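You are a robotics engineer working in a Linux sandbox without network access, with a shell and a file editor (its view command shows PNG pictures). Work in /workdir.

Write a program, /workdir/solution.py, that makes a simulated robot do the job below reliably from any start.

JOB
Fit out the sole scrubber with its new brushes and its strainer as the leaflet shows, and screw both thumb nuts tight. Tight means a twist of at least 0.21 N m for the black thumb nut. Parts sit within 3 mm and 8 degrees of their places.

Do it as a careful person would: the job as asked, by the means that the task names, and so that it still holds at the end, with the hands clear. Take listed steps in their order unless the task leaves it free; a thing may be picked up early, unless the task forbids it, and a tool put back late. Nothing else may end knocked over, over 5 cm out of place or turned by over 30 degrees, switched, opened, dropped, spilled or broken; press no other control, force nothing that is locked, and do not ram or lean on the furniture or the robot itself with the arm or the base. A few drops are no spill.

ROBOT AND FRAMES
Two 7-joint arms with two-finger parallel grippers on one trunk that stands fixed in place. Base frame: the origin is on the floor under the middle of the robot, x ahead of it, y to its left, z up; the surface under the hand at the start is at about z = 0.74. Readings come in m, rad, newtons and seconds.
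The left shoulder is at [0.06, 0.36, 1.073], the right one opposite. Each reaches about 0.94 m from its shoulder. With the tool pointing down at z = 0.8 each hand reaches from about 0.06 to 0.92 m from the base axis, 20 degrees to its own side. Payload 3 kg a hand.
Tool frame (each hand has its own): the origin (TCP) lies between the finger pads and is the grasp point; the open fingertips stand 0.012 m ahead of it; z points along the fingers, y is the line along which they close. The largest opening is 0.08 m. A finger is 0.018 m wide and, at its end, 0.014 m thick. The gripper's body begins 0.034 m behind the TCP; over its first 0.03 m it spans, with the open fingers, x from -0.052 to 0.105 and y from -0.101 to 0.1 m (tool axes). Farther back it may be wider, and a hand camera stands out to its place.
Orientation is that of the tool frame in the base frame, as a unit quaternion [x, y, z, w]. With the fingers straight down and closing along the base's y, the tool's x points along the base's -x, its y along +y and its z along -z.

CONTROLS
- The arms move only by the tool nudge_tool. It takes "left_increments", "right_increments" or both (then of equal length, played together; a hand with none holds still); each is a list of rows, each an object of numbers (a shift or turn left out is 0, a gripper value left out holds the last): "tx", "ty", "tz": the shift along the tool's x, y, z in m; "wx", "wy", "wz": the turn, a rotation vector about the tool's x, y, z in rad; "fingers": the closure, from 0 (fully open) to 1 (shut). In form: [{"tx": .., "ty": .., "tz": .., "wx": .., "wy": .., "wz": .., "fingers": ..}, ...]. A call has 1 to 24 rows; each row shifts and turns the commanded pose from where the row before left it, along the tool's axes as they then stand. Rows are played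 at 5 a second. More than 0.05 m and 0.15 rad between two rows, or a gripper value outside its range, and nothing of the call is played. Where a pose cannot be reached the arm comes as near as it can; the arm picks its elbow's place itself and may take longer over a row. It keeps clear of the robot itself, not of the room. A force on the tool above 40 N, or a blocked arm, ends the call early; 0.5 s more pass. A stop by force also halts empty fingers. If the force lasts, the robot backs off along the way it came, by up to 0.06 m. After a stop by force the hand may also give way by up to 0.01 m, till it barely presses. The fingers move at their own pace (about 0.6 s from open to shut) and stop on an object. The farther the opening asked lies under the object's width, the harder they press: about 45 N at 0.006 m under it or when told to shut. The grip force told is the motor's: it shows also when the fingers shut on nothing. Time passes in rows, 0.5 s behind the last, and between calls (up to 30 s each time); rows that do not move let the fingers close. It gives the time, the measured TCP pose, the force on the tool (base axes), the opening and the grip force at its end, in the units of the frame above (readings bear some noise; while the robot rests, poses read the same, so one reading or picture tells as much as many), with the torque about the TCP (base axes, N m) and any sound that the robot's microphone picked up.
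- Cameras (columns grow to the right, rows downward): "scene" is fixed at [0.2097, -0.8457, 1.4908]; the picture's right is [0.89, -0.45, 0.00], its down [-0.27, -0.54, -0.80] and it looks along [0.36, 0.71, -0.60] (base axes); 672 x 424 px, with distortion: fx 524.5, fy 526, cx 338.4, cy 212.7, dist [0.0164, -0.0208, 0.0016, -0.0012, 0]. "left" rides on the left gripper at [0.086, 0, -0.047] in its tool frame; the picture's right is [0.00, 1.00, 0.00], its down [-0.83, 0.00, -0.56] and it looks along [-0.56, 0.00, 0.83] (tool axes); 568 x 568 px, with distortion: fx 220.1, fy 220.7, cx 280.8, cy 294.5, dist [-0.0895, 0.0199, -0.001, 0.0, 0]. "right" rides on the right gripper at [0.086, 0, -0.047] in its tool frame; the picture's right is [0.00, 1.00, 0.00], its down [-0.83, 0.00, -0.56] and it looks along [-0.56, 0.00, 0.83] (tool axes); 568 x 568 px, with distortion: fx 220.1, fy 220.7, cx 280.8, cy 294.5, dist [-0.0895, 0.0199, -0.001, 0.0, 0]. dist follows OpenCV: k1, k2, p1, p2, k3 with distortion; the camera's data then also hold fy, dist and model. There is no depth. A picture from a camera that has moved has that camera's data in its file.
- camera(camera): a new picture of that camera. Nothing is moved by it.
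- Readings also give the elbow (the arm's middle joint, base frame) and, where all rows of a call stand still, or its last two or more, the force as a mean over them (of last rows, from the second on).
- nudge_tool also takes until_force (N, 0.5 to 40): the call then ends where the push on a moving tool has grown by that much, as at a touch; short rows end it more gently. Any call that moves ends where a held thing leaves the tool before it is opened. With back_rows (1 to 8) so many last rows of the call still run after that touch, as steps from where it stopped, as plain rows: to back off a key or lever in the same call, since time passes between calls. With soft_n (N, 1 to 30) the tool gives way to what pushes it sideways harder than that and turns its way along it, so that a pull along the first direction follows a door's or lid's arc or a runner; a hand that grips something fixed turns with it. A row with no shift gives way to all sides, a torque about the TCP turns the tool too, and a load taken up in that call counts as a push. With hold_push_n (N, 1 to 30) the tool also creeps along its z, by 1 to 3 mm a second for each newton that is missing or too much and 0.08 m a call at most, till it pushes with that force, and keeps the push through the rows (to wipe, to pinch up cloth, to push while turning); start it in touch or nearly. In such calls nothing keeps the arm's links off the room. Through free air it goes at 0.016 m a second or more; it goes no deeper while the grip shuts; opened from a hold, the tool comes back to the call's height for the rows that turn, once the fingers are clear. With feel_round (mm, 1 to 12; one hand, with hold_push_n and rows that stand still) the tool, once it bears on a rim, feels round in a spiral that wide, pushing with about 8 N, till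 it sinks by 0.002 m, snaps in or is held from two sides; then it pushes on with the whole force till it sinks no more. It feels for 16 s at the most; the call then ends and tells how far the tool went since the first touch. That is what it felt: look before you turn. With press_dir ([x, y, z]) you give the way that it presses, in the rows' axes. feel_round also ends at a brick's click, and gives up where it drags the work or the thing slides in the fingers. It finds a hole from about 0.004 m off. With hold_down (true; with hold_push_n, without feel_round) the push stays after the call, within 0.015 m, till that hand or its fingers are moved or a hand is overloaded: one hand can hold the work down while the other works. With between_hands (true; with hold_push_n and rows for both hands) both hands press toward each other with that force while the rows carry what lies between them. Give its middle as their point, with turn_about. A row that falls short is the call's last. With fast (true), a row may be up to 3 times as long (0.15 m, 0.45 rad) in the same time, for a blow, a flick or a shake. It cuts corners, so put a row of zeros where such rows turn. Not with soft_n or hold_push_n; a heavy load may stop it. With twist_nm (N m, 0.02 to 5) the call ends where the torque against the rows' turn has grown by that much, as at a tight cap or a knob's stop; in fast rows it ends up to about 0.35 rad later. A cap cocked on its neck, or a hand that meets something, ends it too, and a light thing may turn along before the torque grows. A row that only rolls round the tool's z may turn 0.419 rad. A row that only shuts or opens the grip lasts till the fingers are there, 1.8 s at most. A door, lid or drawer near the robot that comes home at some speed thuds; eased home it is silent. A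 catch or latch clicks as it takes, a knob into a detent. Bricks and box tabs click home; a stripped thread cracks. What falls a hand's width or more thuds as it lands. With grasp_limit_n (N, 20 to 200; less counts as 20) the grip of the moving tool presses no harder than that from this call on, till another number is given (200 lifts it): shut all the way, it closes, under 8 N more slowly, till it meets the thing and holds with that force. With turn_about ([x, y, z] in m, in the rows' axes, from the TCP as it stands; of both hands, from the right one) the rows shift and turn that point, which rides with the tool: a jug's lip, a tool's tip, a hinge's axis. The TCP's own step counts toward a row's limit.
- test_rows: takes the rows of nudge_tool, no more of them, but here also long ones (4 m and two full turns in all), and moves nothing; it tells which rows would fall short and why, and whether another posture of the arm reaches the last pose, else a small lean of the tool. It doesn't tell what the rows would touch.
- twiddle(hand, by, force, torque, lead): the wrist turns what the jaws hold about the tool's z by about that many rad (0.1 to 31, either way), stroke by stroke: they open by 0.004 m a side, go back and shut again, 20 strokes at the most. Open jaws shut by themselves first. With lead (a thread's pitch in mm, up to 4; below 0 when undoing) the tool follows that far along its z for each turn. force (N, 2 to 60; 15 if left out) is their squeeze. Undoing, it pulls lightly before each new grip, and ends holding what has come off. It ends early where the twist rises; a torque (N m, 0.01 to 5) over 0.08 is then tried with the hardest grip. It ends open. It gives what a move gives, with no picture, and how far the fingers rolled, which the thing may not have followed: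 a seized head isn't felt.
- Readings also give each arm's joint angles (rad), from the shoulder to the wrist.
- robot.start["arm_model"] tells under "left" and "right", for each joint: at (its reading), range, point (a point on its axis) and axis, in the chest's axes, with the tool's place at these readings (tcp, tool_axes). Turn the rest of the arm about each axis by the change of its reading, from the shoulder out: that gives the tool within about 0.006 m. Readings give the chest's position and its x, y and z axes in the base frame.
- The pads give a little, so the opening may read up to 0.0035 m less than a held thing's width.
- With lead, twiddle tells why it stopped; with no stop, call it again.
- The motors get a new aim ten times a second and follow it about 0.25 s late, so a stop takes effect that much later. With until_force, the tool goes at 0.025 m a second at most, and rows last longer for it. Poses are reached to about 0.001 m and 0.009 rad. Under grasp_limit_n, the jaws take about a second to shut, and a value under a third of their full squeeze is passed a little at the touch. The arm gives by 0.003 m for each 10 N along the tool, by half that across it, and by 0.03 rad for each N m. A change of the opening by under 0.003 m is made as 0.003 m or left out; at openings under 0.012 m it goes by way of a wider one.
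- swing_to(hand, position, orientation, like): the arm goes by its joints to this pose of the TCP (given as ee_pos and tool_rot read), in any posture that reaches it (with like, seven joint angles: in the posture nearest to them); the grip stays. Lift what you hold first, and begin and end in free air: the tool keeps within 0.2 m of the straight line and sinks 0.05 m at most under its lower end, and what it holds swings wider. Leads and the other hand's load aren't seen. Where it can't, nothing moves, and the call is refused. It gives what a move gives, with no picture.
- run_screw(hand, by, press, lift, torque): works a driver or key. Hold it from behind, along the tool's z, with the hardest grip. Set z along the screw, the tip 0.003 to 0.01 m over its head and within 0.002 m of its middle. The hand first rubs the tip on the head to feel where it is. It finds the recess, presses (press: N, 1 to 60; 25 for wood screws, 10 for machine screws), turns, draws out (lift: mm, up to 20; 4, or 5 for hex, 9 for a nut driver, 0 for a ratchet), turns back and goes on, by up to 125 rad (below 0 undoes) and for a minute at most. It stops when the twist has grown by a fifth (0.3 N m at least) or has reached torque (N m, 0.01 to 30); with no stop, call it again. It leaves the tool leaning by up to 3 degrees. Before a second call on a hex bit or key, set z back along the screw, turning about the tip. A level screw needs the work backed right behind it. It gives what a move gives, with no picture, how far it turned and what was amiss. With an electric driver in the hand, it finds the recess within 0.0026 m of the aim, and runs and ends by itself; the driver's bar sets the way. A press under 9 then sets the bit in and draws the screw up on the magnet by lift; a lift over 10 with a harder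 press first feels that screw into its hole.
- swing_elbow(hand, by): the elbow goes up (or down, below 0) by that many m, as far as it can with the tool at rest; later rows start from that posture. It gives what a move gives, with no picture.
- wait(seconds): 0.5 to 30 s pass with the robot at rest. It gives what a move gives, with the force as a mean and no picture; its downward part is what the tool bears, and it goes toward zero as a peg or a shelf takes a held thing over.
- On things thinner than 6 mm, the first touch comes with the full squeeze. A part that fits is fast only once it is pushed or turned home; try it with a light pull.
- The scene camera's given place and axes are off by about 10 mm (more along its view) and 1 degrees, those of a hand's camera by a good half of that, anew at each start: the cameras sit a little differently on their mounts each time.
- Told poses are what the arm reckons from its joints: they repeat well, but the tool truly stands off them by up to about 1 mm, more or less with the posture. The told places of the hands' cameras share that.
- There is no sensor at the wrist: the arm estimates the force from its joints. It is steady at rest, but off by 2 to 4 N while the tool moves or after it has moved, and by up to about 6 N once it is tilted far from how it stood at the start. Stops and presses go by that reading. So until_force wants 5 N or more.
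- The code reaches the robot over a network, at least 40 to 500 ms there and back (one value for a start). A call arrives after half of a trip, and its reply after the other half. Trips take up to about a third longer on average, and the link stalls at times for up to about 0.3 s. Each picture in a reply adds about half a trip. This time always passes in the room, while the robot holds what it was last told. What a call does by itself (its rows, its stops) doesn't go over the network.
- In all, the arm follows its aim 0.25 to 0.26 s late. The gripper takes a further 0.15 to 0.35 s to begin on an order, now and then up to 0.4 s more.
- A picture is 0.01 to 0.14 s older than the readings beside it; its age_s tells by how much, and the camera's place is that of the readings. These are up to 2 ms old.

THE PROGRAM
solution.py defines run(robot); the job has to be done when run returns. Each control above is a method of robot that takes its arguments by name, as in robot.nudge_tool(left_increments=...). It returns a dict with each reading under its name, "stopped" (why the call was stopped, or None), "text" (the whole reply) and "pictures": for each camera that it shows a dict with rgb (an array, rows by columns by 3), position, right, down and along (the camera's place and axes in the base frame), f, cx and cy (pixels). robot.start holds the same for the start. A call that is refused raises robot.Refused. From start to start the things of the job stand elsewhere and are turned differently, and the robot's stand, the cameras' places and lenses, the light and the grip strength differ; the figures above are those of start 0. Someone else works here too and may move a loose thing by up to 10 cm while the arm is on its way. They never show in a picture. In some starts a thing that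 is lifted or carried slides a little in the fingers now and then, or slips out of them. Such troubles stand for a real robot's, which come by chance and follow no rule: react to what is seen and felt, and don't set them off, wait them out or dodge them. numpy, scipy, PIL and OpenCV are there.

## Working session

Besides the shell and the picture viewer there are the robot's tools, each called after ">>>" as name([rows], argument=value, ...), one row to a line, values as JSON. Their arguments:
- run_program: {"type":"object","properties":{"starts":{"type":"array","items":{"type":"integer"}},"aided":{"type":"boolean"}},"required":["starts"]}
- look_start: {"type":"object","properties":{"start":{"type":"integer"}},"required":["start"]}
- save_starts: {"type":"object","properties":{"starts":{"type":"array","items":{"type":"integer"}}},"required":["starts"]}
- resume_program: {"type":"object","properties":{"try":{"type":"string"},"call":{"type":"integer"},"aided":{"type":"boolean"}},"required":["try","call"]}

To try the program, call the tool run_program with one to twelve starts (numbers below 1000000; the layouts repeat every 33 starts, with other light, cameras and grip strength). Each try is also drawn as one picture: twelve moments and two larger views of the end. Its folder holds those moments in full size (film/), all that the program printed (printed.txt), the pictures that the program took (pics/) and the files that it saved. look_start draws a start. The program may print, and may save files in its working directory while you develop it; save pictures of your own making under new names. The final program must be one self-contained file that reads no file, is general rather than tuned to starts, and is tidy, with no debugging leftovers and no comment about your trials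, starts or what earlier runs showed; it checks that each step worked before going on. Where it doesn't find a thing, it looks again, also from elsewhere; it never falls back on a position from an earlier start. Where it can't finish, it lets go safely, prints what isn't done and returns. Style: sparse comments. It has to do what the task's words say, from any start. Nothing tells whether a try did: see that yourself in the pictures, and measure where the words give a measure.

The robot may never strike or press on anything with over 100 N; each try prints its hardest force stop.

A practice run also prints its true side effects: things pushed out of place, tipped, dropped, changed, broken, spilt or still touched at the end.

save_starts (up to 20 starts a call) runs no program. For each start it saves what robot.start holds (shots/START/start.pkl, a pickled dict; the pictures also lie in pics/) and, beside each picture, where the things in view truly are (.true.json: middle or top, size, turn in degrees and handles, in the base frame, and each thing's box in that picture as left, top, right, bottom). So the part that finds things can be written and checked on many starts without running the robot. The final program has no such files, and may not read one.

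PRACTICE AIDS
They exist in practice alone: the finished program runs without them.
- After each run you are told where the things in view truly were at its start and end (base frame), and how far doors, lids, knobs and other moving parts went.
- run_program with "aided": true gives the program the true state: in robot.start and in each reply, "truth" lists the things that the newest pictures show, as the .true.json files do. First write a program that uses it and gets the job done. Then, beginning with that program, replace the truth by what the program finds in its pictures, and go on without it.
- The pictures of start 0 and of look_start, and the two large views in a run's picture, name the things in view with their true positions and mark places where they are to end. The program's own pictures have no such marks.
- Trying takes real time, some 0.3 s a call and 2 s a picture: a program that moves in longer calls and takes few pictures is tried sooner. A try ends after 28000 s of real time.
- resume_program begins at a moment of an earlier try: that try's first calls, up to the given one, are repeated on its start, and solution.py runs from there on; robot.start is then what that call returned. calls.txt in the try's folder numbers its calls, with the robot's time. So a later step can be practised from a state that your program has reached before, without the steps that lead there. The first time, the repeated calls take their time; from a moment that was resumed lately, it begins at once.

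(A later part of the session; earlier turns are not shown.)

>>> run_program(starts=[166,167,168,169,170,171,172,173,174,175,176,177])

```text
start 166: the program ran to its end; ended at 1621 s after 773 calls; force stops 0; side effects: none; picture: runs/041_start166/film.png
truly, at the start (base frame, m): splash disc middle [0.684, 0.032, 0.747], turned 176.0 degrees; black brush ring middle [0.473, 0.153, 0.75], turned 92.0 degrees; orange spacer middle [0.785, -0.077, 0.747], turned 8.0 degrees; blue brush ring middle [0.512, 0.029, 0.75], turned -40.0 degrees; orange spacer middle [0.631, 0.284, 0.747], turned -126.0 degrees; white brush ring middle [0.658, 0.133, 0.75], turned 54.0 degrees; clamp flange middle [0.773, 0.328, 0.746], turned 12.0 degrees; red strip brush middle [0.792, 0.029, 0.757], turned -165.0 degrees; splash disc middle [0.467, -0.078, 0.747], turned 175.0 degrees; black brush ring middle [0.44, -0.474, 0.75], turned 145.0 degrees; orange spacer middle [0.743, -0.169, 0.747], turned -65.0 degrees; blue brush ring middle [0.594, -0.399, 0.75], turned 143.0 degrees; orange spacer middle [0.806, -0.184, 0.747], turned -96.0 degrees; white brush ring middle [0.665, -0.538, 0.75], turned -52.0 degrees; clamp flange middle [0.772, -0.464, 0.746], turned 1.0 degrees; red strip brush middle [0.702, -0.377, 0.757], turned 125.0 degrees
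truly, at the end (base frame, m): splash disc middle [0.635, -0.068, 0.797], turned -117.0 degrees; black brush ring middle [0.635, -0.068, 0.814], turned 96.0 degrees; blue brush ring middle [0.635, -0.068, 0.848], turned -29.0 degrees; white brush ring middle [0.635, -0.068, 0.882], turned 49.0 degrees; clamp flange middle [0.635, -0.068, 0.898], turned 2.0 degrees; red strip brush middle [0.634, -0.125, 0.796], turned -90.0 degrees; splash disc middle [0.635, -0.232, 0.797], turned 170.0 degrees; black brush ring middle [0.635, -0.232, 0.814], turned 145.0 degrees; orange spacer middle [0.635, -0.232, 0.865], turned -65.0 degrees; blue brush ring middle [0.635, -0.232, 0.848], turned 143.0 degrees; orange spacer middle [0.635, -0.232, 0.831], turned -115.0 degrees; white brush ring middle [0.636, -0.232, 0.882], turned -52.0 degrees; clamp flange middle [0.635, -0.232, 0.898], turned 0.0 degrees; red strip brush middle [0.634, -0.176, 0.796], turned 90.0 degrees; drain strainer middle [0.557, -0.151, 0.794], turned 53.0 degrees; black thumb nut middle [0.635, -0.068, 0.914], turned 70.0 degrees

start 167: the program ran to its end; ended at 2013 s after 889 calls; force stops 0; side effects: none; picture: runs/041_start167/film.png
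truly, at the start (base frame, m): splash disc middle [0.558, 0.09, 0.747], turned 126.0 degrees; black brush ring middle [0.716, 0.31, 0.75], turned -178.0 degrees; orange spacer middle [0.442, 0.092, 0.747], turned -83.0 degrees; blue brush ring middle [0.554, 0.351, 0.75], turned 99.0 degrees; orange spacer middle [0.384, 0.198, 0.747], turned 51.0 degrees; white brush ring middle [0.749, 0.217, 0.75], turned -3.0 degrees; clamp flange middle [0.795, 0.111, 0.746], turned 54.0 degrees; red strip brush middle [0.761, -0.022, 0.757], turned -37.0 degrees; splash disc middle [0.403, -0.163, 0.747], turned 38.0 degrees; black brush ring middle [0.79, -0.41, 0.75], turned -105.0 degrees; orange spacer middle [0.652, -0.365, 0.747], turned 95.0 degrees; blue brush ring middle [0.489, -0.517, 0.75], turned 79.0 degrees; orange spacer middle [0.776, -0.159, 0.747], turned -179.0 degrees; white brush ring middle [0.806, -0.5, 0.75], turned 110.0 degrees; clamp flange middle [0.565, -0.386, 0.746], turned -63.0 degrees; red strip brush middle [0.776, -0.308, 0.757], turned 152.0 degrees
truly, at the end (base frame, m): splash disc middle [0.635, -0.068, 0.797], turned 117.0 degrees; black brush ring middle [0.635, -0.068, 0.814], turned 174.0 degrees; blue brush ring middle [0.635, -0.067, 0.848], turned 89.0 degrees; orange spacer middle [0.635, -0.232, 0.831], turned 40.0 degrees; white brush ring middle [0.635, -0.068, 0.882], turned -13.0 degrees; clamp flange middle [0.635, -0.068, 0.898], turned 55.0 degrees; red strip brush middle [0.636, -0.125, 0.796], turned -90.0 degrees; splash disc middle [0.635, -0.232, 0.797], turned 27.0 degrees; black brush ring middle [0.636, -0.232, 0.814], turned -96.0 degrees; orange spacer middle [0.635, -0.233, 0.865], turned 144.0 degrees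; blue brush ring middle [0.635, -0.232, 0.848], turned 88.0 degrees; white brush ring middle [0.636, -0.232, 0.882], turned 110.0 degrees; clamp flange middle [0.635, -0.232, 0.898], turned -34.0 degrees; red strip brush middle [0.636, -0.175, 0.796], turned 90.0 degrees; drain strainer middle [0.557, -0.151, 0.794], turned 128.0 degrees; black thumb nut middle [0.635, -0.068, 0.914], turned 131.0 degrees

start 168: the program ran to its end; ended at 1230 s after 552 calls; force stops 0; side effects: none; picture: runs/041_start168/film.png
truly, at the start (base frame, m): splash disc middle [0.518, 0.319, 0.747], turned 60.0 degrees; black brush ring middle [0.847, 0.494, 0.75], turned 100.0 degrees; orange spacer middle [0.68, 0.289, 0.747], turned 70.0 degrees; blue brush ring middle [0.841, 0.401, 0.75], turned -7.0 degrees; orange spacer middle [0.733, 0.404, 0.747], turned 48.0 degrees; white brush ring middle [0.636, 0.394, 0.75], turned -60.0 degrees; clamp flange middle [0.682, 0.509, 0.746], turned -174.0 degrees; red strip brush middle [0.787, 0.176, 0.757], turned -123.0 degrees; splash disc middle [0.757, 0.05, 0.747], turned 56.0 degrees; black brush ring middle [0.464, 0.031, 0.75], turned -131.0 degrees; orange spacer middle [0.646, -0.373, 0.747], turned 94.0 degrees; blue brush ring middle [0.511, -0.279, 0.75], turned 126.0 degrees; orange spacer middle [0.754, -0.033, 0.747], turned -177.0 degrees; white brush ring middle [0.744, -0.288, 0.75], turned -34.0 degrees; clamp flange middle [0.673, -0.163, 0.746], turned -45.0 degrees; red strip brush middle [0.788, -0.2, 0.757], turned -77.0 degrees
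truly, at the end (base frame, m): splash disc middle [0.635, 0.018, 0.797], turned 62.0 degrees; black brush ring middle [0.635, 0.182, 0.814], turned 72.0 degrees; blue brush ring middle [0.635, 0.183, 0.848], turned -7.0 degrees; white brush ring middle [0.635, 0.182, 0.882], turned -60.0 degrees; clamp flange middle [0.635, 0.183, 0.898], turned -180.0 degrees; red strip brush middle [0.636, 0.125, 0.796], turned -90.0 degrees; splash disc middle [0.635, 0.182, 0.797], turned 37.0 degrees; black brush ring middle [0.635, 0.018, 0.814], turned -131.0 degrees; blue brush ring middle [0.635, 0.018, 0.848], turned 133.0 degrees; white brush ring middle [0.635, 0.017, 0.882], turned -41.0 degrees; clamp flange middle [0.635, 0.018, 0.898], turned -35.0 degrees; red strip brush middle [0.634, 0.075, 0.796], turned -90.0 degrees; drain strainer middle [0.557, 0.099, 0.794], turned 88.0 degrees; black thumb nut middle [0.635, 0.182, 0.914], turned -178.0 degrees; black thumb nut middle [0.635, 0.018, 0.914], turned -172.0 degrees; wheeled truck middle [0.63, -0.925, 0.782], turned 90.0 degrees

start 169: the program ran to its end; ended at 1511 s after 721 calls; force stops 0; side effects: none; picture: runs/041_start169/film.png
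truly, at the start (base frame, m): splash disc middle [0.613, 0.389, 0.747], turned 78.0 degrees; black brush ring middle [0.463, 0.53, 0.75], turned 56.0 degrees; orange spacer middle [0.685, 0.306, 0.747], turned -121.0 degrees; blue brush ring middle [0.778, 0.156, 0.75], turned -138.0 degrees; orange spacer middle [0.618, 0.322, 0.747], turned 26.0 degrees; white brush ring middle [0.537, 0.288, 0.75], turned -142.0 degrees; clamp flange middle [0.605, 0.48, 0.746], turned 67.0 degrees; red strip brush middle [0.762, 0.292, 0.757], turned 148.0 degrees; splash disc middle [0.555, -0.304, 0.747], turned 97.0 degrees; black brush ring middle [0.666, -0.242, 0.75], turned -16.0 degrees; orange spacer middle [0.481, -0.274, 0.747], turned -44.0 degrees; blue brush ring middle [0.621, -0.464, 0.75], turned -72.0 degrees; orange spacer middle [0.747, -0.303, 0.747], turned 45.0 degrees; white brush ring middle [0.464, -0.037, 0.75], turned 26.0 degrees; clamp flange middle [0.744, -0.211, 0.746], turned 45.0 degrees; red strip brush middle [0.444, 0.09, 0.757], turned -175.0 degrees
truly, at the end (base frame, m): splash disc middle [0.635, 0.132, 0.797], turned 67.0 degrees; black brush ring middle [0.635, 0.132, 0.814], turned 38.0 degrees; blue brush ring middle [0.635, 0.132, 0.848], turned -151.0 degrees; white brush ring middle [0.635, 0.132, 0.882], turned -132.0 degrees; clamp flange middle [0.635, 0.132, 0.898], turned 62.0 degrees; red strip brush middle [0.636, 0.075, 0.796], turned 90.0 degrees; splash disc middle [0.635, -0.032, 0.797], turned 103.0 degrees; black brush ring middle [0.636, -0.032, 0.814], turned -6.0 degrees; orange spacer middle [0.635, -0.032, 0.865], turned -34.0 degrees; blue brush ring middle [0.635, -0.032, 0.848], turned -62.0 degrees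; white brush ring middle [0.635, -0.032, 0.882], turned 26.0 degrees; clamp flange middle [0.634, -0.032, 0.898], turned 46.0 degrees; red strip brush middle [0.636, 0.025, 0.796], turned 90.0 degrees; drain strainer middle [0.558, 0.05, 0.794], turned 105.0 degrees; black thumb nut middle [0.635, 0.132, 0.914], turned -15.0 degrees; black thumb nut middle [0.635, -0.032, 0.914], turned -55.0 degrees

start 170: the program ran to its end; ended at 1411 s after 706 calls; force stops 0; side effects: none; picture: runs/041_start170/film.png
truly, at the start (base frame, m): splash disc middle [0.476, 0.232, 0.747], turned 166.0 degrees; black brush ring middle [0.725, 0.225, 0.75], turned 105.0 degrees; orange spacer middle [0.39, 0.34, 0.747], turned 101.0 degrees; blue brush ring middle [0.764, -0.003, 0.75], turned -101.0 degrees; orange spacer middle [0.628, 0.398, 0.747], turned -129.0 degrees; white brush ring middle [0.606, 0.314, 0.75], turned -85.0 degrees; clamp flange middle [0.594, 0.487, 0.746], turned 135.0 degrees; red strip brush middle [0.729, 0.384, 0.757], turned -179.0 degrees; splash disc middle [0.394, -0.033, 0.747], turned 125.0 degrees; black brush ring middle [0.469, 0.114, 0.75], turned -13.0 degrees; orange spacer middle [0.53, -0.15, 0.747], turned -81.0 degrees; blue brush ring middle [0.543, -0.45, 0.75], turned 160.0 degrees; orange spacer middle [0.725, -0.322, 0.747], turned -6.0 degrees; white brush ring middle [0.651, -0.398, 0.75], turned -87.0 degrees; clamp flange middle [0.762, -0.255, 0.746], turned -17.0 degrees; red strip brush middle [0.637, -0.149, 0.757], turned -114.0 degrees
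truly, at the end (base frame, m): splash disc middle [0.635, 0.132, 0.797], turned 153.0 degrees; black brush ring middle [0.635, 0.132, 0.814], turned 95.0 degrees; blue brush ring middle [0.635, 0.132, 0.848], turned 109.0 degrees; white brush ring middle [0.635, 0.132, 0.882], turned -94.0 degrees; clamp flange middle [0.635, 0.133, 0.898], turned 126.0 degrees; red strip brush middle [0.636, 0.076, 0.796], turned -90.0 degrees; splash disc middle [0.635, -0.032, 0.797], turned 124.0 degrees; black brush ring middle [0.635, -0.032, 0.814], turned -24.0 degrees; orange spacer middle [0.635, -0.032, 0.865], turned -101.0 degrees; blue brush ring middle [0.635, -0.032, 0.848], turned 173.0 degrees; white brush ring middle [0.635, -0.032, 0.882], turned -76.0 degrees; clamp flange middle [0.635, -0.032, 0.898], turned -2.0 degrees; red strip brush middle [0.636, 0.026, 0.796], turned -90.0 degrees; drain strainer middle [0.558, 0.05, 0.794], turned 63.0 degrees; black thumb nut middle [0.635, 0.132, 0.914], turned 122.0 degrees; black thumb nut middle [0.635, -0.032, 0.914], turned 120.0 degrees

start 171: the program ran to its end; ended at 1297 s after 559 calls; force stops 0; side effects: none; picture: runs/041_start171/film.png
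truly, at the start (base frame, m): splash disc middle [0.628, 0.088, 0.747], turned 85.0 degrees; black brush ring middle [0.43, 0.05, 0.75], turned 159.0 degrees; orange spacer middle [0.731, 0.112, 0.747], turned 2.0 degrees; blue brush ring middle [0.685, 0.212, 0.75], turned -113.0 degrees; orange spacer middle [0.548, 0.261, 0.747], turned -105.0 degrees; white brush ring middle [0.701, 0.345, 0.75], turned -91.0 degrees; clamp flange middle [0.81, 0.139, 0.746], turned 86.0 degrees; red strip brush middle [0.849, 0.214, 0.757], turned 105.0 degrees; splash disc middle [0.823, -0.158, 0.747], turned 170.0 degrees; black brush ring middle [0.491, -0.238, 0.75], turned 8.0 degrees; orange spacer middle [0.84, -0.299, 0.747], turned 85.0 degrees; blue brush ring middle [0.866, -0.516, 0.75], turned -67.0 degrees; orange spacer middle [0.703, -0.29, 0.747], turned -50.0 degrees; white brush ring middle [0.708, -0.485, 0.75], turned -25.0 degrees; clamp flange middle [0.552, -0.554, 0.746], turned -166.0 degrees; red strip brush middle [0.631, -0.367, 0.757], turned 161.0 degrees
truly, at the end (base frame, m): splash disc middle [0.685, -0.018, 0.797], turned 135.0 degrees; black brush ring middle [0.685, -0.017, 0.814], turned 159.0 degrees; blue brush ring middle [0.686, -0.018, 0.848], turned -125.0 degrees; white brush ring middle [0.685, -0.018, 0.882], turned -101.0 degrees; clamp flange middle [0.685, -0.017, 0.898], turned 87.0 degrees; red strip brush middle [0.684, -0.075, 0.796], turned 90.0 degrees; splash disc middle [0.686, -0.182, 0.797], turned 150.0 degrees; black brush ring middle [0.685, -0.182, 0.814], turned 8.0 degrees; orange spacer middle [0.685, -0.181, 0.831], turned 62.0 degrees; blue brush ring middle [0.685, -0.182, 0.848], turned -58.0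 degrees; orange spacer middle [0.685, -0.182, 0.865], turned -120.0 degrees; white brush ring middle [0.685, -0.182, 0.882], turned -24.0 degrees; clamp flange middle [0.685, -0.182, 0.898], turned -156.0 degrees; red strip brush middle [0.686, -0.125, 0.796], turned 90.0 degrees; drain strainer middle [0.607, -0.1, 0.794], turned 53.0 degrees; black thumb nut middle [0.685, -0.018, 0.914], turned -125.0 degrees

start 172: the program ran to its end; ended at 1565 s after 716 calls; force stops 0; side effects: none; picture: runs/041_start172/film.png
truly, at the start (base frame, m): splash disc middle [0.462, -0.005, 0.747], turned 106.0 degrees; black brush ring middle [0.482, 0.381, 0.75], turned 100.0 degrees; orange spacer middle [0.787, 0.176, 0.747], turned 117.0 degrees; blue brush ring middle [0.626, 0.37, 0.75], turned -104.0 degrees; orange spacer middle [0.754, 0.314, 0.747], turned 72.0 degrees; white brush ring middle [0.893, 0.231, 0.75], turned -114.0 degrees; clamp flange middle [0.485, 0.259, 0.746], turned 130.0 degrees; red strip brush middle [0.702, 0.15, 0.757], turned 63.0 degrees; splash disc middle [0.765, -0.244, 0.747], turned 107.0 degrees; black brush ring middle [0.5, -0.087, 0.75], turned 84.0 degrees; orange spacer middle [0.532, -0.273, 0.747], turned -33.0 degrees; blue brush ring middle [0.43, -0.207, 0.75], turned 150.0 degrees; orange spacer middle [0.653, -0.226, 0.747], turned 150.0 degrees; white brush ring middle [0.447, -0.318, 0.75], turned -167.0 degrees; clamp flange middle [0.738, -0.382, 0.746], turned 75.0 degrees; red strip brush middle [0.616, -0.363, 0.757], turned 156.0 degrees
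truly, at the end (base frame, m): splash disc middle [0.635, 0.033, 0.797], turned 104.0 degrees; black brush ring middle [0.635, 0.032, 0.814], turned 91.0 degrees; blue brush ring middle [0.635, 0.032, 0.848], turned -114.0 degrees; white brush ring middle [0.635, 0.033, 0.882], turned -84.0 degrees; clamp flange middle [0.635, 0.033, 0.898], turned 131.0 degrees; red strip brush middle [0.636, -0.025, 0.796], turned 91.0 degrees; splash disc middle [0.635, -0.132, 0.797], turned 117.0 degrees; black brush ring middle [0.635, -0.131, 0.814], turned 73.0 degrees; orange spacer middle [0.635, -0.132, 0.831], turned -42.0 degrees; blue brush ring middle [0.635, -0.132, 0.848], turned 150.0 degrees; white brush ring middle [0.635, -0.132, 0.882], turned -156.0 degrees; clamp flange middle [0.635, -0.132, 0.898], turned 82.0 degrees; red strip brush middle [0.636, -0.074, 0.796], turned 90.0 degrees; drain strainer middle [0.557, -0.049, 0.794], turned -159.0 degrees; black thumb nut middle [0.635, 0.032, 0.914], turned 112.0 degrees; black thumb nut middle [0.635, -0.132, 0.914], turned 107.0 degrees

start 173: the program ran to its end; ended at 1532 s after 617 calls; force stops 0; side effects: none; picture: runs/041_start173/film.png
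truly, at the start (base frame, m): splash disc middle [0.613, 0.143, 0.747], turned -152.0 degrees; black brush ring middle [0.641, 0.395, 0.75], turned 13.0 degrees; orange spacer middle [0.72, 0.418, 0.747], turned 60.0 degrees; blue brush ring middle [0.828, 0.354, 0.75], turned 34.0 degrees; orange spacer middle [0.754, 0.129, 0.747], turned -1.0 degrees; white brush ring middle [0.446, 0.1, 0.75], turned 114.0 degrees; clamp flange middle [0.524, 0.252, 0.746], turned -34.0 degrees; red strip brush middle [0.717, 0.213, 0.757], turned -9.0 degrees; splash disc middle [0.486, -0.253, 0.747], turned 4.0 degrees; black brush ring middle [0.758, -0.207, 0.75], turned -34.0 degrees; orange spacer middle [0.55, -0.319, 0.747], turned 141.0 degrees; blue brush ring middle [0.859, -0.323, 0.75], turned -108.0 degrees; orange spacer middle [0.579, -0.25, 0.747], turned 163.0 degrees; white brush ring middle [0.748, -0.457, 0.75], turned 26.0 degrees; clamp flange middle [0.408, -0.271, 0.746], turned -162.0 degrees; red strip brush middle [0.722, -0.331, 0.757], turned -180.0 degrees
truly, at the end (base frame, m): splash disc middle [0.635, 0.032, 0.797], turned -98.0 degrees; black brush ring middle [0.635, 0.032, 0.814], turned 3.0 degrees; blue brush ring middle [0.635, 0.032, 0.848], turned 25.0 degrees; white brush ring middle [0.635, 0.032, 0.882], turned 114.0 degrees; clamp flange middle [0.634, 0.032, 0.898], turned -46.0 degrees; red strip brush middle [0.636, -0.025, 0.796], turned -90.0 degrees; splash disc middle [0.635, -0.132, 0.797], turned 11.0 degrees; black brush ring middle [0.635, -0.132, 0.814], turned -5.0 degrees; orange spacer middle [0.635, -0.132, 0.831], turned 152.0 degrees; blue brush ring middle [0.635, -0.132, 0.848], turned -137.0 degrees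; orange spacer middle [0.635, -0.132, 0.865], turned 114.0 degrees; white brush ring middle [0.635, -0.132, 0.882], turned 36.0 degrees; clamp flange middle [0.635, -0.132, 0.898], turned -152.0 degrees; red strip brush middle [0.636, -0.075, 0.796], turned -90.0 degrees; drain strainer middle [0.557, -0.05, 0.794], turned 130.0 degrees; black thumb nut middle [0.635, 0.032, 0.914], turned -135.0 degrees

start 174: the program ran to its end; ended at 1424 s after 583 calls; force stops 0; side effects: none; picture: runs/041_start174/film.png
truly, at the start (base frame, m): splash disc middle [0.799, -0.115, 0.747], turned 86.0 degrees; black brush ring middle [0.777, 0.265, 0.75], turned -68.0 degrees; orange spacer middle [0.512, 0.306, 0.747], turned 50.0 degrees; blue brush ring middle [0.469, 0.103, 0.75], turned -16.0 degrees; orange spacer middle [0.652, 0.139, 0.747], turned -70.0 degrees; white brush ring middle [0.587, 0.198, 0.75], turned -1.0 degrees; clamp flange middle [0.407, 0.243, 0.746], turned 171.0 degrees; red strip brush middle [0.808, 0.159, 0.757], turned -6.0 degrees; splash disc middle [0.49, 0.013, 0.747], turned 119.0 degrees; black brush ring middle [0.767, -0.247, 0.75], turned -176.0 degrees; orange spacer middle [0.707, -0.439, 0.747], turned 71.0 degrees; blue brush ring middle [0.591, -0.428, 0.75], turned 167.0 degrees; orange spacer middle [0.543, -0.287, 0.747], turned -35.0 degrees; white brush ring middle [0.627, -0.535, 0.75], turned 169.0 degrees; clamp flange middle [0.924, -0.41, 0.746], turned -45.0 degrees; red strip brush middle [0.475, -0.393, 0.757], turned 174.0 degrees
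truly, at the end (base frame, m): splash disc middle [0.635, -0.132, 0.797], turned 61.0 degrees; black brush ring middle [0.635, 0.032, 0.814], turned -79.0 degrees; blue brush ring middle [0.635, 0.032, 0.848], turned -16.0 degrees; white brush ring middle [0.635, 0.032, 0.882], turned -11.0 degrees; clamp flange middle [0.635, -0.132, 0.898], turned 161.0 degrees; red strip brush middle [0.636, -0.024, 0.796], turned -90.0 degrees; splash disc middle [0.636, 0.032, 0.797], turned 117.0 degrees; black brush ring middle [0.635, -0.131, 0.814], turned -166.0 degrees; orange spacer middle [0.635, -0.132, 0.831], turned 80.0 degrees; blue brush ring middle [0.635, -0.131, 0.848], turned 176.0 degrees; orange spacer middle [0.635, -0.132, 0.865], turned -45.0 degrees; white brush ring middle [0.635, -0.132, 0.882], turned 179.0 degrees; clamp flange middle [0.635, 0.031, 0.898], turned -55.0 degrees; red strip brush middle [0.636, -0.076, 0.796], turned 90.0 degrees; drain strainer middle [0.557, -0.05, 0.794], turned 122.0 degrees; black thumb nut middle [0.635, 0.032, 0.914], turned -12.0 degrees

start 175: the program ran to its end; ended at 1391 s after 637 calls; force stops 0; side effects: none; picture: runs/041_start175/film.png
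truly, at the start (base frame, m): splash disc middle [0.637, 0.367, 0.747], turned 160.0 degrees; black brush ring middle [0.544, 0.356, 0.75], turned -10.0 degrees; orange spacer middle [0.551, 0.235, 0.747], turned 141.0 degrees; blue brush ring middle [0.647, 0.263, 0.75], turned 148.0 degrees; orange spacer middle [0.756, 0.13, 0.747], turned 100.0 degrees; white brush ring middle [0.455, 0.206, 0.75], turned 69.0 degrees; clamp flange middle [0.882, 0.341, 0.746], turned 64.0 degrees; red strip brush middle [0.767, 0.221, 0.757], turned 129.0 degrees; splash disc middle [0.456, -0.077, 0.747], turned -118.0 degrees; black brush ring middle [0.462, 0.069, 0.75], turned -155.0 degrees; orange spacer middle [0.827, -0.029, 0.747], turned -38.0 degrees; blue brush ring middle [0.672, -0.161, 0.75], turned 64.0 degrees; orange spacer middle [0.837, -0.37, 0.747], turned 113.0 degrees; white brush ring middle [0.668, -0.442, 0.75], turned 91.0 degrees; clamp flange middle [0.8, -0.088, 0.746], turned -113.0 degrees; red strip brush middle [0.777, -0.301, 0.757], turned 66.0 degrees
truly, at the end (base frame, m): splash disc middle [0.635, 0.132, 0.797], turned 150.0 degrees; black brush ring middle [0.635, 0.132, 0.814], turned -21.0 degrees; blue brush ring middle [0.635, 0.132, 0.848], turned 89.0 degrees; white brush ring middle [0.635, 0.133, 0.882], turned 68.0 degrees; clamp flange middle [0.635, 0.133, 0.898], turned 64.0 degrees; red strip brush middle [0.636, 0.075, 0.796], turned 91.0 degrees; splash disc middle [0.635, -0.032, 0.797], turned -117.0 degrees; black brush ring middle [0.635, -0.031, 0.814], turned -156.0 degrees; blue brush ring middle [0.635, -0.032, 0.848], turned 115.0 degrees; white brush ring middle [0.635, -0.031, 0.882], turned 101.0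 degrees; clamp flange middle [0.635, -0.032, 0.898], turned -113.0 degrees; red strip brush middle [0.636, 0.026, 0.796], turned 90.0 degrees; drain strainer middle [0.557, 0.05, 0.794], turned -71.0 degrees; black thumb nut middle [0.635, 0.132, 0.914], turned -31.0 degrees; black thumb nut middle [0.635, -0.032, 0.914], turned -128.0 degrees

start 176: the program ran to its end; ended at 1382 s after 634 calls; force stops 0; side effects: none; picture: runs/041_start176/film.png
truly, at the start (base frame, m): splash disc middle [0.565, 0.182, 0.747], turned -176.0 degrees; black brush ring middle [0.56, 0.289, 0.75], turned -148.0 degrees; orange spacer middle [0.804, 0.238, 0.747], turned -63.0 degrees; blue brush ring middle [0.48, 0.125, 0.75], turned -172.0 degrees; orange spacer middle [0.795, 0.18, 0.747], turned -179.0 degrees; white brush ring middle [0.373, 0.244, 0.75], turned 77.0 degrees; clamp flange middle [0.4, 0.113, 0.746], turned 2.0 degrees; red strip brush middle [0.683, 0.23, 0.757], turned 172.0 degrees; splash disc middle [0.428, -0.066, 0.747], turned -42.0 degrees; black brush ring middle [0.788, -0.197, 0.75], turned -62.0 degrees; orange spacer middle [0.689, -0.23, 0.747], turned -80.0 degrees; blue brush ring middle [0.596, -0.44, 0.75], turned -163.0 degrees; orange spacer middle [0.403, -0.428, 0.747], turned -113.0 degrees; white brush ring middle [0.713, -0.317, 0.75], turned 156.0 degrees; clamp flange middle [0.483, -0.237, 0.746], turned -72.0 degrees; red strip brush middle [0.836, -0.312, 0.757], turned -27.0 degrees
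truly, at the end (base frame, m): splash disc middle [0.635, 0.032, 0.797], turned -153.0 degrees; black brush ring middle [0.636, 0.032, 0.814], turned -159.0 degrees; orange spacer middle [0.635, -0.132, 0.831], turned -73.0 degrees; blue brush ring middle [0.635, 0.032, 0.848], turned -173.0 degrees; white brush ring middle [0.635, -0.132, 0.882], turned 67.0 degrees; clamp flange middle [0.635, 0.032, 0.898], turned -4.0 degrees; red strip brush middle [0.636, -0.025, 0.796], turned 89.0 degrees; splash disc middle [0.635, -0.132, 0.797], turned -42.0 degrees; black brush ring middle [0.635, -0.133, 0.814], turned -52.0 degrees; blue brush ring middle [0.635, -0.133, 0.848], turned -154.0 degrees; white brush ring middle [0.635, 0.032, 0.882], turned 166.0 degrees; clamp flange middle [0.635, -0.133, 0.898], turned -62.0 degrees; red strip brush middle [0.634, -0.075, 0.796], turned -91.0 degrees; drain strainer middle [0.85, -0.095, 0.752], turned 117.0 degrees; black thumb nut middle [0.635, 0.032, 0.914], turned -104.0 degrees; black thumb nut middle [0.635, -0.132, 0.914], turned -42.0 degrees

start 177: the program ran to its end; ended at 2402 s after 992 calls; force stops 0; side effects: none; picture: runs/041_start177/film.png
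truly, at the start (base frame, m): splash disc middle [0.601, 0.499, 0.747], turned -91.0 degrees; black brush ring middle [0.705, 0.422, 0.75], turned -6.0 degrees; orange spacer middle [0.697, 0.506, 0.747], turned -59.0 degrees; blue brush ring middle [0.361, 0.362, 0.75], turned 161.0 degrees; orange spacer middle [0.488, 0.2, 0.747], turned 71.0 degrees; white brush ring middle [0.408, 0.25, 0.75], turned 124.0 degrees; clamp flange middle [0.454, 0.521, 0.746], turned 42.0 degrees; red strip brush middle [0.752, 0.194, 0.757], turned -88.0 degrees; splash disc middle [0.62, -0.073, 0.747], turned -2.0 degrees; black brush ring middle [0.519, -0.362, 0.75], turned 118.0 degrees; orange spacer middle [0.694, -0.097, 0.747], turned -50.0 degrees; blue brush ring middle [0.468, -0.135, 0.75], turned 136.0 degrees; orange spacer middle [0.695, -0.198, 0.747], turned -25.0 degrees; white brush ring middle [0.918, -0.228, 0.75], turned 140.0 degrees; clamp flange middle [0.784, -0.154, 0.746], turned 140.0 degrees; red strip brush middle [0.759, -0.023, 0.757], turned -89.0 degrees
truly, at the end (base frame, m): splash disc middle [0.635, 0.068, 0.797], turned -99.0 degrees; black brush ring middle [0.635, 0.232, 0.814], turned -7.0 degrees; blue brush ring middle [0.635, 0.232, 0.848], turned 161.0 degrees; white brush ring middle [0.635, 0.068, 0.882], turned 115.0 degrees; clamp flange middle [0.634, 0.233, 0.898], turned 36.0 degrees; red strip brush middle [0.636, 0.176, 0.796], turned -90.0 degrees; splash disc middle [0.634, 0.232, 0.797], turned 46.0 degrees; black brush ring middle [0.635, 0.068, 0.814], turned 112.0 degrees; blue brush ring middle [0.635, 0.068, 0.848], turned 137.0 degrees; white brush ring middle [0.635, 0.232, 0.882], turned 141.0 degrees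; clamp flange middle [0.635, 0.068, 0.898], turned 130.0 degrees; red strip brush middle [0.636, 0.126, 0.796], turned -90.0 degrees; drain strainer middle [0.557, 0.151, 0.794], turned 69.0 degrees; black thumb nut middle [0.635, 0.232, 0.914], turned 133.0 degrees; black thumb nut middle [0.635, 0.068, 0.914], turned -97.0 degrees; wheeled truck middle [0.63, -0.875, 0.782], turned 90.0 degrees
```

```bash
cd /workdir && python ev.py 041 | cut -c1-220 | head -120
```

```text
== runs/041_start166 
102 red strip brush r1 (0.73,-0.36) y35 t10>10 r0 MISHAP it slipped from the fingers; i i S18/18 
189 red strip brush l16 (0.78,0.06) y-75 t-20>-20 r0 peck peck peck peck 
233 splash disc r0 (0.47,-0.08) y10 t0>0 r0 gap-24.6 MISHAP the fingers did not close on it; i i S16/16 
565 white ring l0 (0.66,0.13) y-10 t0>0 r0 thud MISHAP it slipped from the fingers; i i i i S5/5 
635 white ring r0 (0.65,0.08) y40 t0>0 r0 peck
== runs/041_start167 
78 strainer r0 (0.69,0.07) y30 t0>0 r0 peck 
109 red strip brush r2 (0.76,-0.34) y62 t-20>-20 r0 thud MISHAP it slipped from the fingers; i i S18/18 
197 red strip brush r0 (0.75,-0.03) y53 t0>0 r0 STAGE 
213 red strip brush r13 (0.45,-0.33) y0 t10>10 r0 gap-29.2 MISHAP the fingers did not close on it; i S17/17 
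667 thumb nut l0 (0.49,0.02) y-10 t0>0 r0 MISHAP it slipped from the fingers; []180:.41 S1/1 
724 thumb nut r104 (0.49,0.09) y-10 t-32>70 r0 STAGE []180:.40 S1/1 
790 thumb nut r104 (0.51,0.06) y-10 t-32>70 r0 STAGE i S1/1 
851 thumb nut l0 (0.45,0.04) y-10 t0>0 r0 peck peck
== runs/041_start168 

== runs/041_start169 
77 strainer l12 (0.81,0.00) y-170 t30>30 r0 SURPRISE 0.33 [3.3, -0.2]; peck peck peck peck peck 
157 red strip brush r14 (0.44,0.13) y95 t10>10 r0 thud MISHAP it slipped from the fingers; i S17/17 
480 white ring l0 (0.54,0.29) y-20 t0>0 r0 peck 
514 white ring r0 (0.47,-0.04) y10 t0>0 r0 SURPRISE 0.39 [-3.3, 1.1]; 
571 clamp flange r0 (0.74,-0.21) y0 t0>0 r0 MISHAP it slipped from the fingers; i i S3/3
== runs/041_start170 
127 red strip brush l14 (0.73,0.35) y-89 t10>10 r0 DESCENT [1.3, -0.1, 14.8, -0.2, -1.8, 4.5] [1.6, 0.2, 1.3]; MISHAP something is in the hand's way; i S17/17 
180 red strip brush l14 (0.75,0.29) y-87 t10>10 r0 thud MISHAP it slipped from the fingers; i S17/17 
236 red strip brush l13 (0.77,0.30) y-66 t10>10 r0 peck 
607 thumb nut r0 (0.48,-0.34) y0 t0>0 r0 peck peck 
645 thumb nut l0 (0.80,0.15) y0 t0>0 r0 peck peck peck peck peck peck peck
== runs/041_start171 

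== runs/041_start172 
100 red strip brush l1 (0.74,0.14) y-27 t10>10 r0 peck 
281 spacer l0 (0.79,0.18) y0 t0>0 r0 thud MISHAP it slipped from the fingers; i i i S11/11 
496 white ring l4 (0.89,0.23) y-40 t-20>-20 r0 peck 
550 clamp flange l0 (0.49,0.26) y0 t0>0 r0 MISHAP it slipped from the fingers; i i i i i S3/3 
669 thumb nut l0 (0.53,0.15) y-30 t0>0 r0 peck peck peck
== runs/041_start173 
127 red strip brush r14 (0.72,-0.37) y-89 t10>10 r0 peck 
299 blue ring l0 (0.83,0.35) y0 t0>0 r0 gap-56.0 MISHAP the fingers did not close on it; i i S10/10
== runs/041_start174 
100 red strip brush r1 (0.48,-0.36) y83 t10>10 r0 peck 
156 splash disc r0 (0.80,-0.12) y40 t-5>-5 r0 peck 
185 splash disc l0 (0.49,0.01) y-10 t-10>-10 r0 SURPRISE 0.61 [0.3, 2.9]; 
517 thumb nut r0 (0.60,-0.32) y0 t0>0 r0 peck peck
== runs/041_start175 
151 splash disc l0 (0.64,0.37) y0 t0>0 r0 gap-24.6 MISHAP the fingers did not close on it; i i S16/16 
427 spacer r5 (0.83,-0.03) y20 t-12>-12 r8 STAGE 
562 thumb nut l0 (0.60,0.46) y0 t0>0 r0 peck peck peck
== runs/041_start176 
SHORT [0.475, 0.619, 1.041, 0.004, 0.0, -0.004] [0.48, 0.62, 1.04, 0.0; 
80 strainer r1 (0.81,-0.07) y30 t-10>-10 r0 thud FELL IN; 
96 red strip brush l1 (0.69,0.27) y82 t10>10 r0 peck peck peck peck peck peck 
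489 clamp flange l0 (0.40,0.11) y-10 t0>0 r0 gap-38.2 MISHAP the fingers did not close on it; i i i S3/3
== runs/041_start177 
S18/19 
77 strainer l1 (0.75,0.14) y-20 t5>5 r0 thud MISHAP it slipped from the fingers; i i i i i []115:.24 S19/19 
142 strainer l87 (0.82,0.12) y10 t0>-55 r0 STAGE SURPRISE 0.28 [3.1, 0.4]; look0.24 STOP stopped in row 10 (left hand): the arm was blocked (forearm on so; []180:.33 i i i i S19/19 
222 strainer l147 (0.79,0.13) y-40 t-15>70 r-8 STAGE []89:.32 i i i i i S19/19 
298 strainer l12 (0.45,0.09) y-106 t-23>52 r8 STAGE i i i i i i S19/19 
413 red strip brush r16 (0.72,-0.02) y0 t-15>-15 r0 gap-29.2 MISHAP the fingers did not close on it; i S17/17 
469 red strip brush l0 (0.77,0.04) y1 t-3>-3 r0 STAGE 
532 splash disc l0 (0.62,-0.07) y-50 t0>0 r0 peck 
582 black ring r0 (0.52,-0.36) y0 t0>0 r0 thud MISHAP it slipped from the fingers; i S13/13 
841 white ring r6 (0.92,-0.23) y10 t-30>-30 r0 seated0.20/0.07 
915 thumb nut l0 (0.61,0.39) y30 t0>0 r0 peck peck
```

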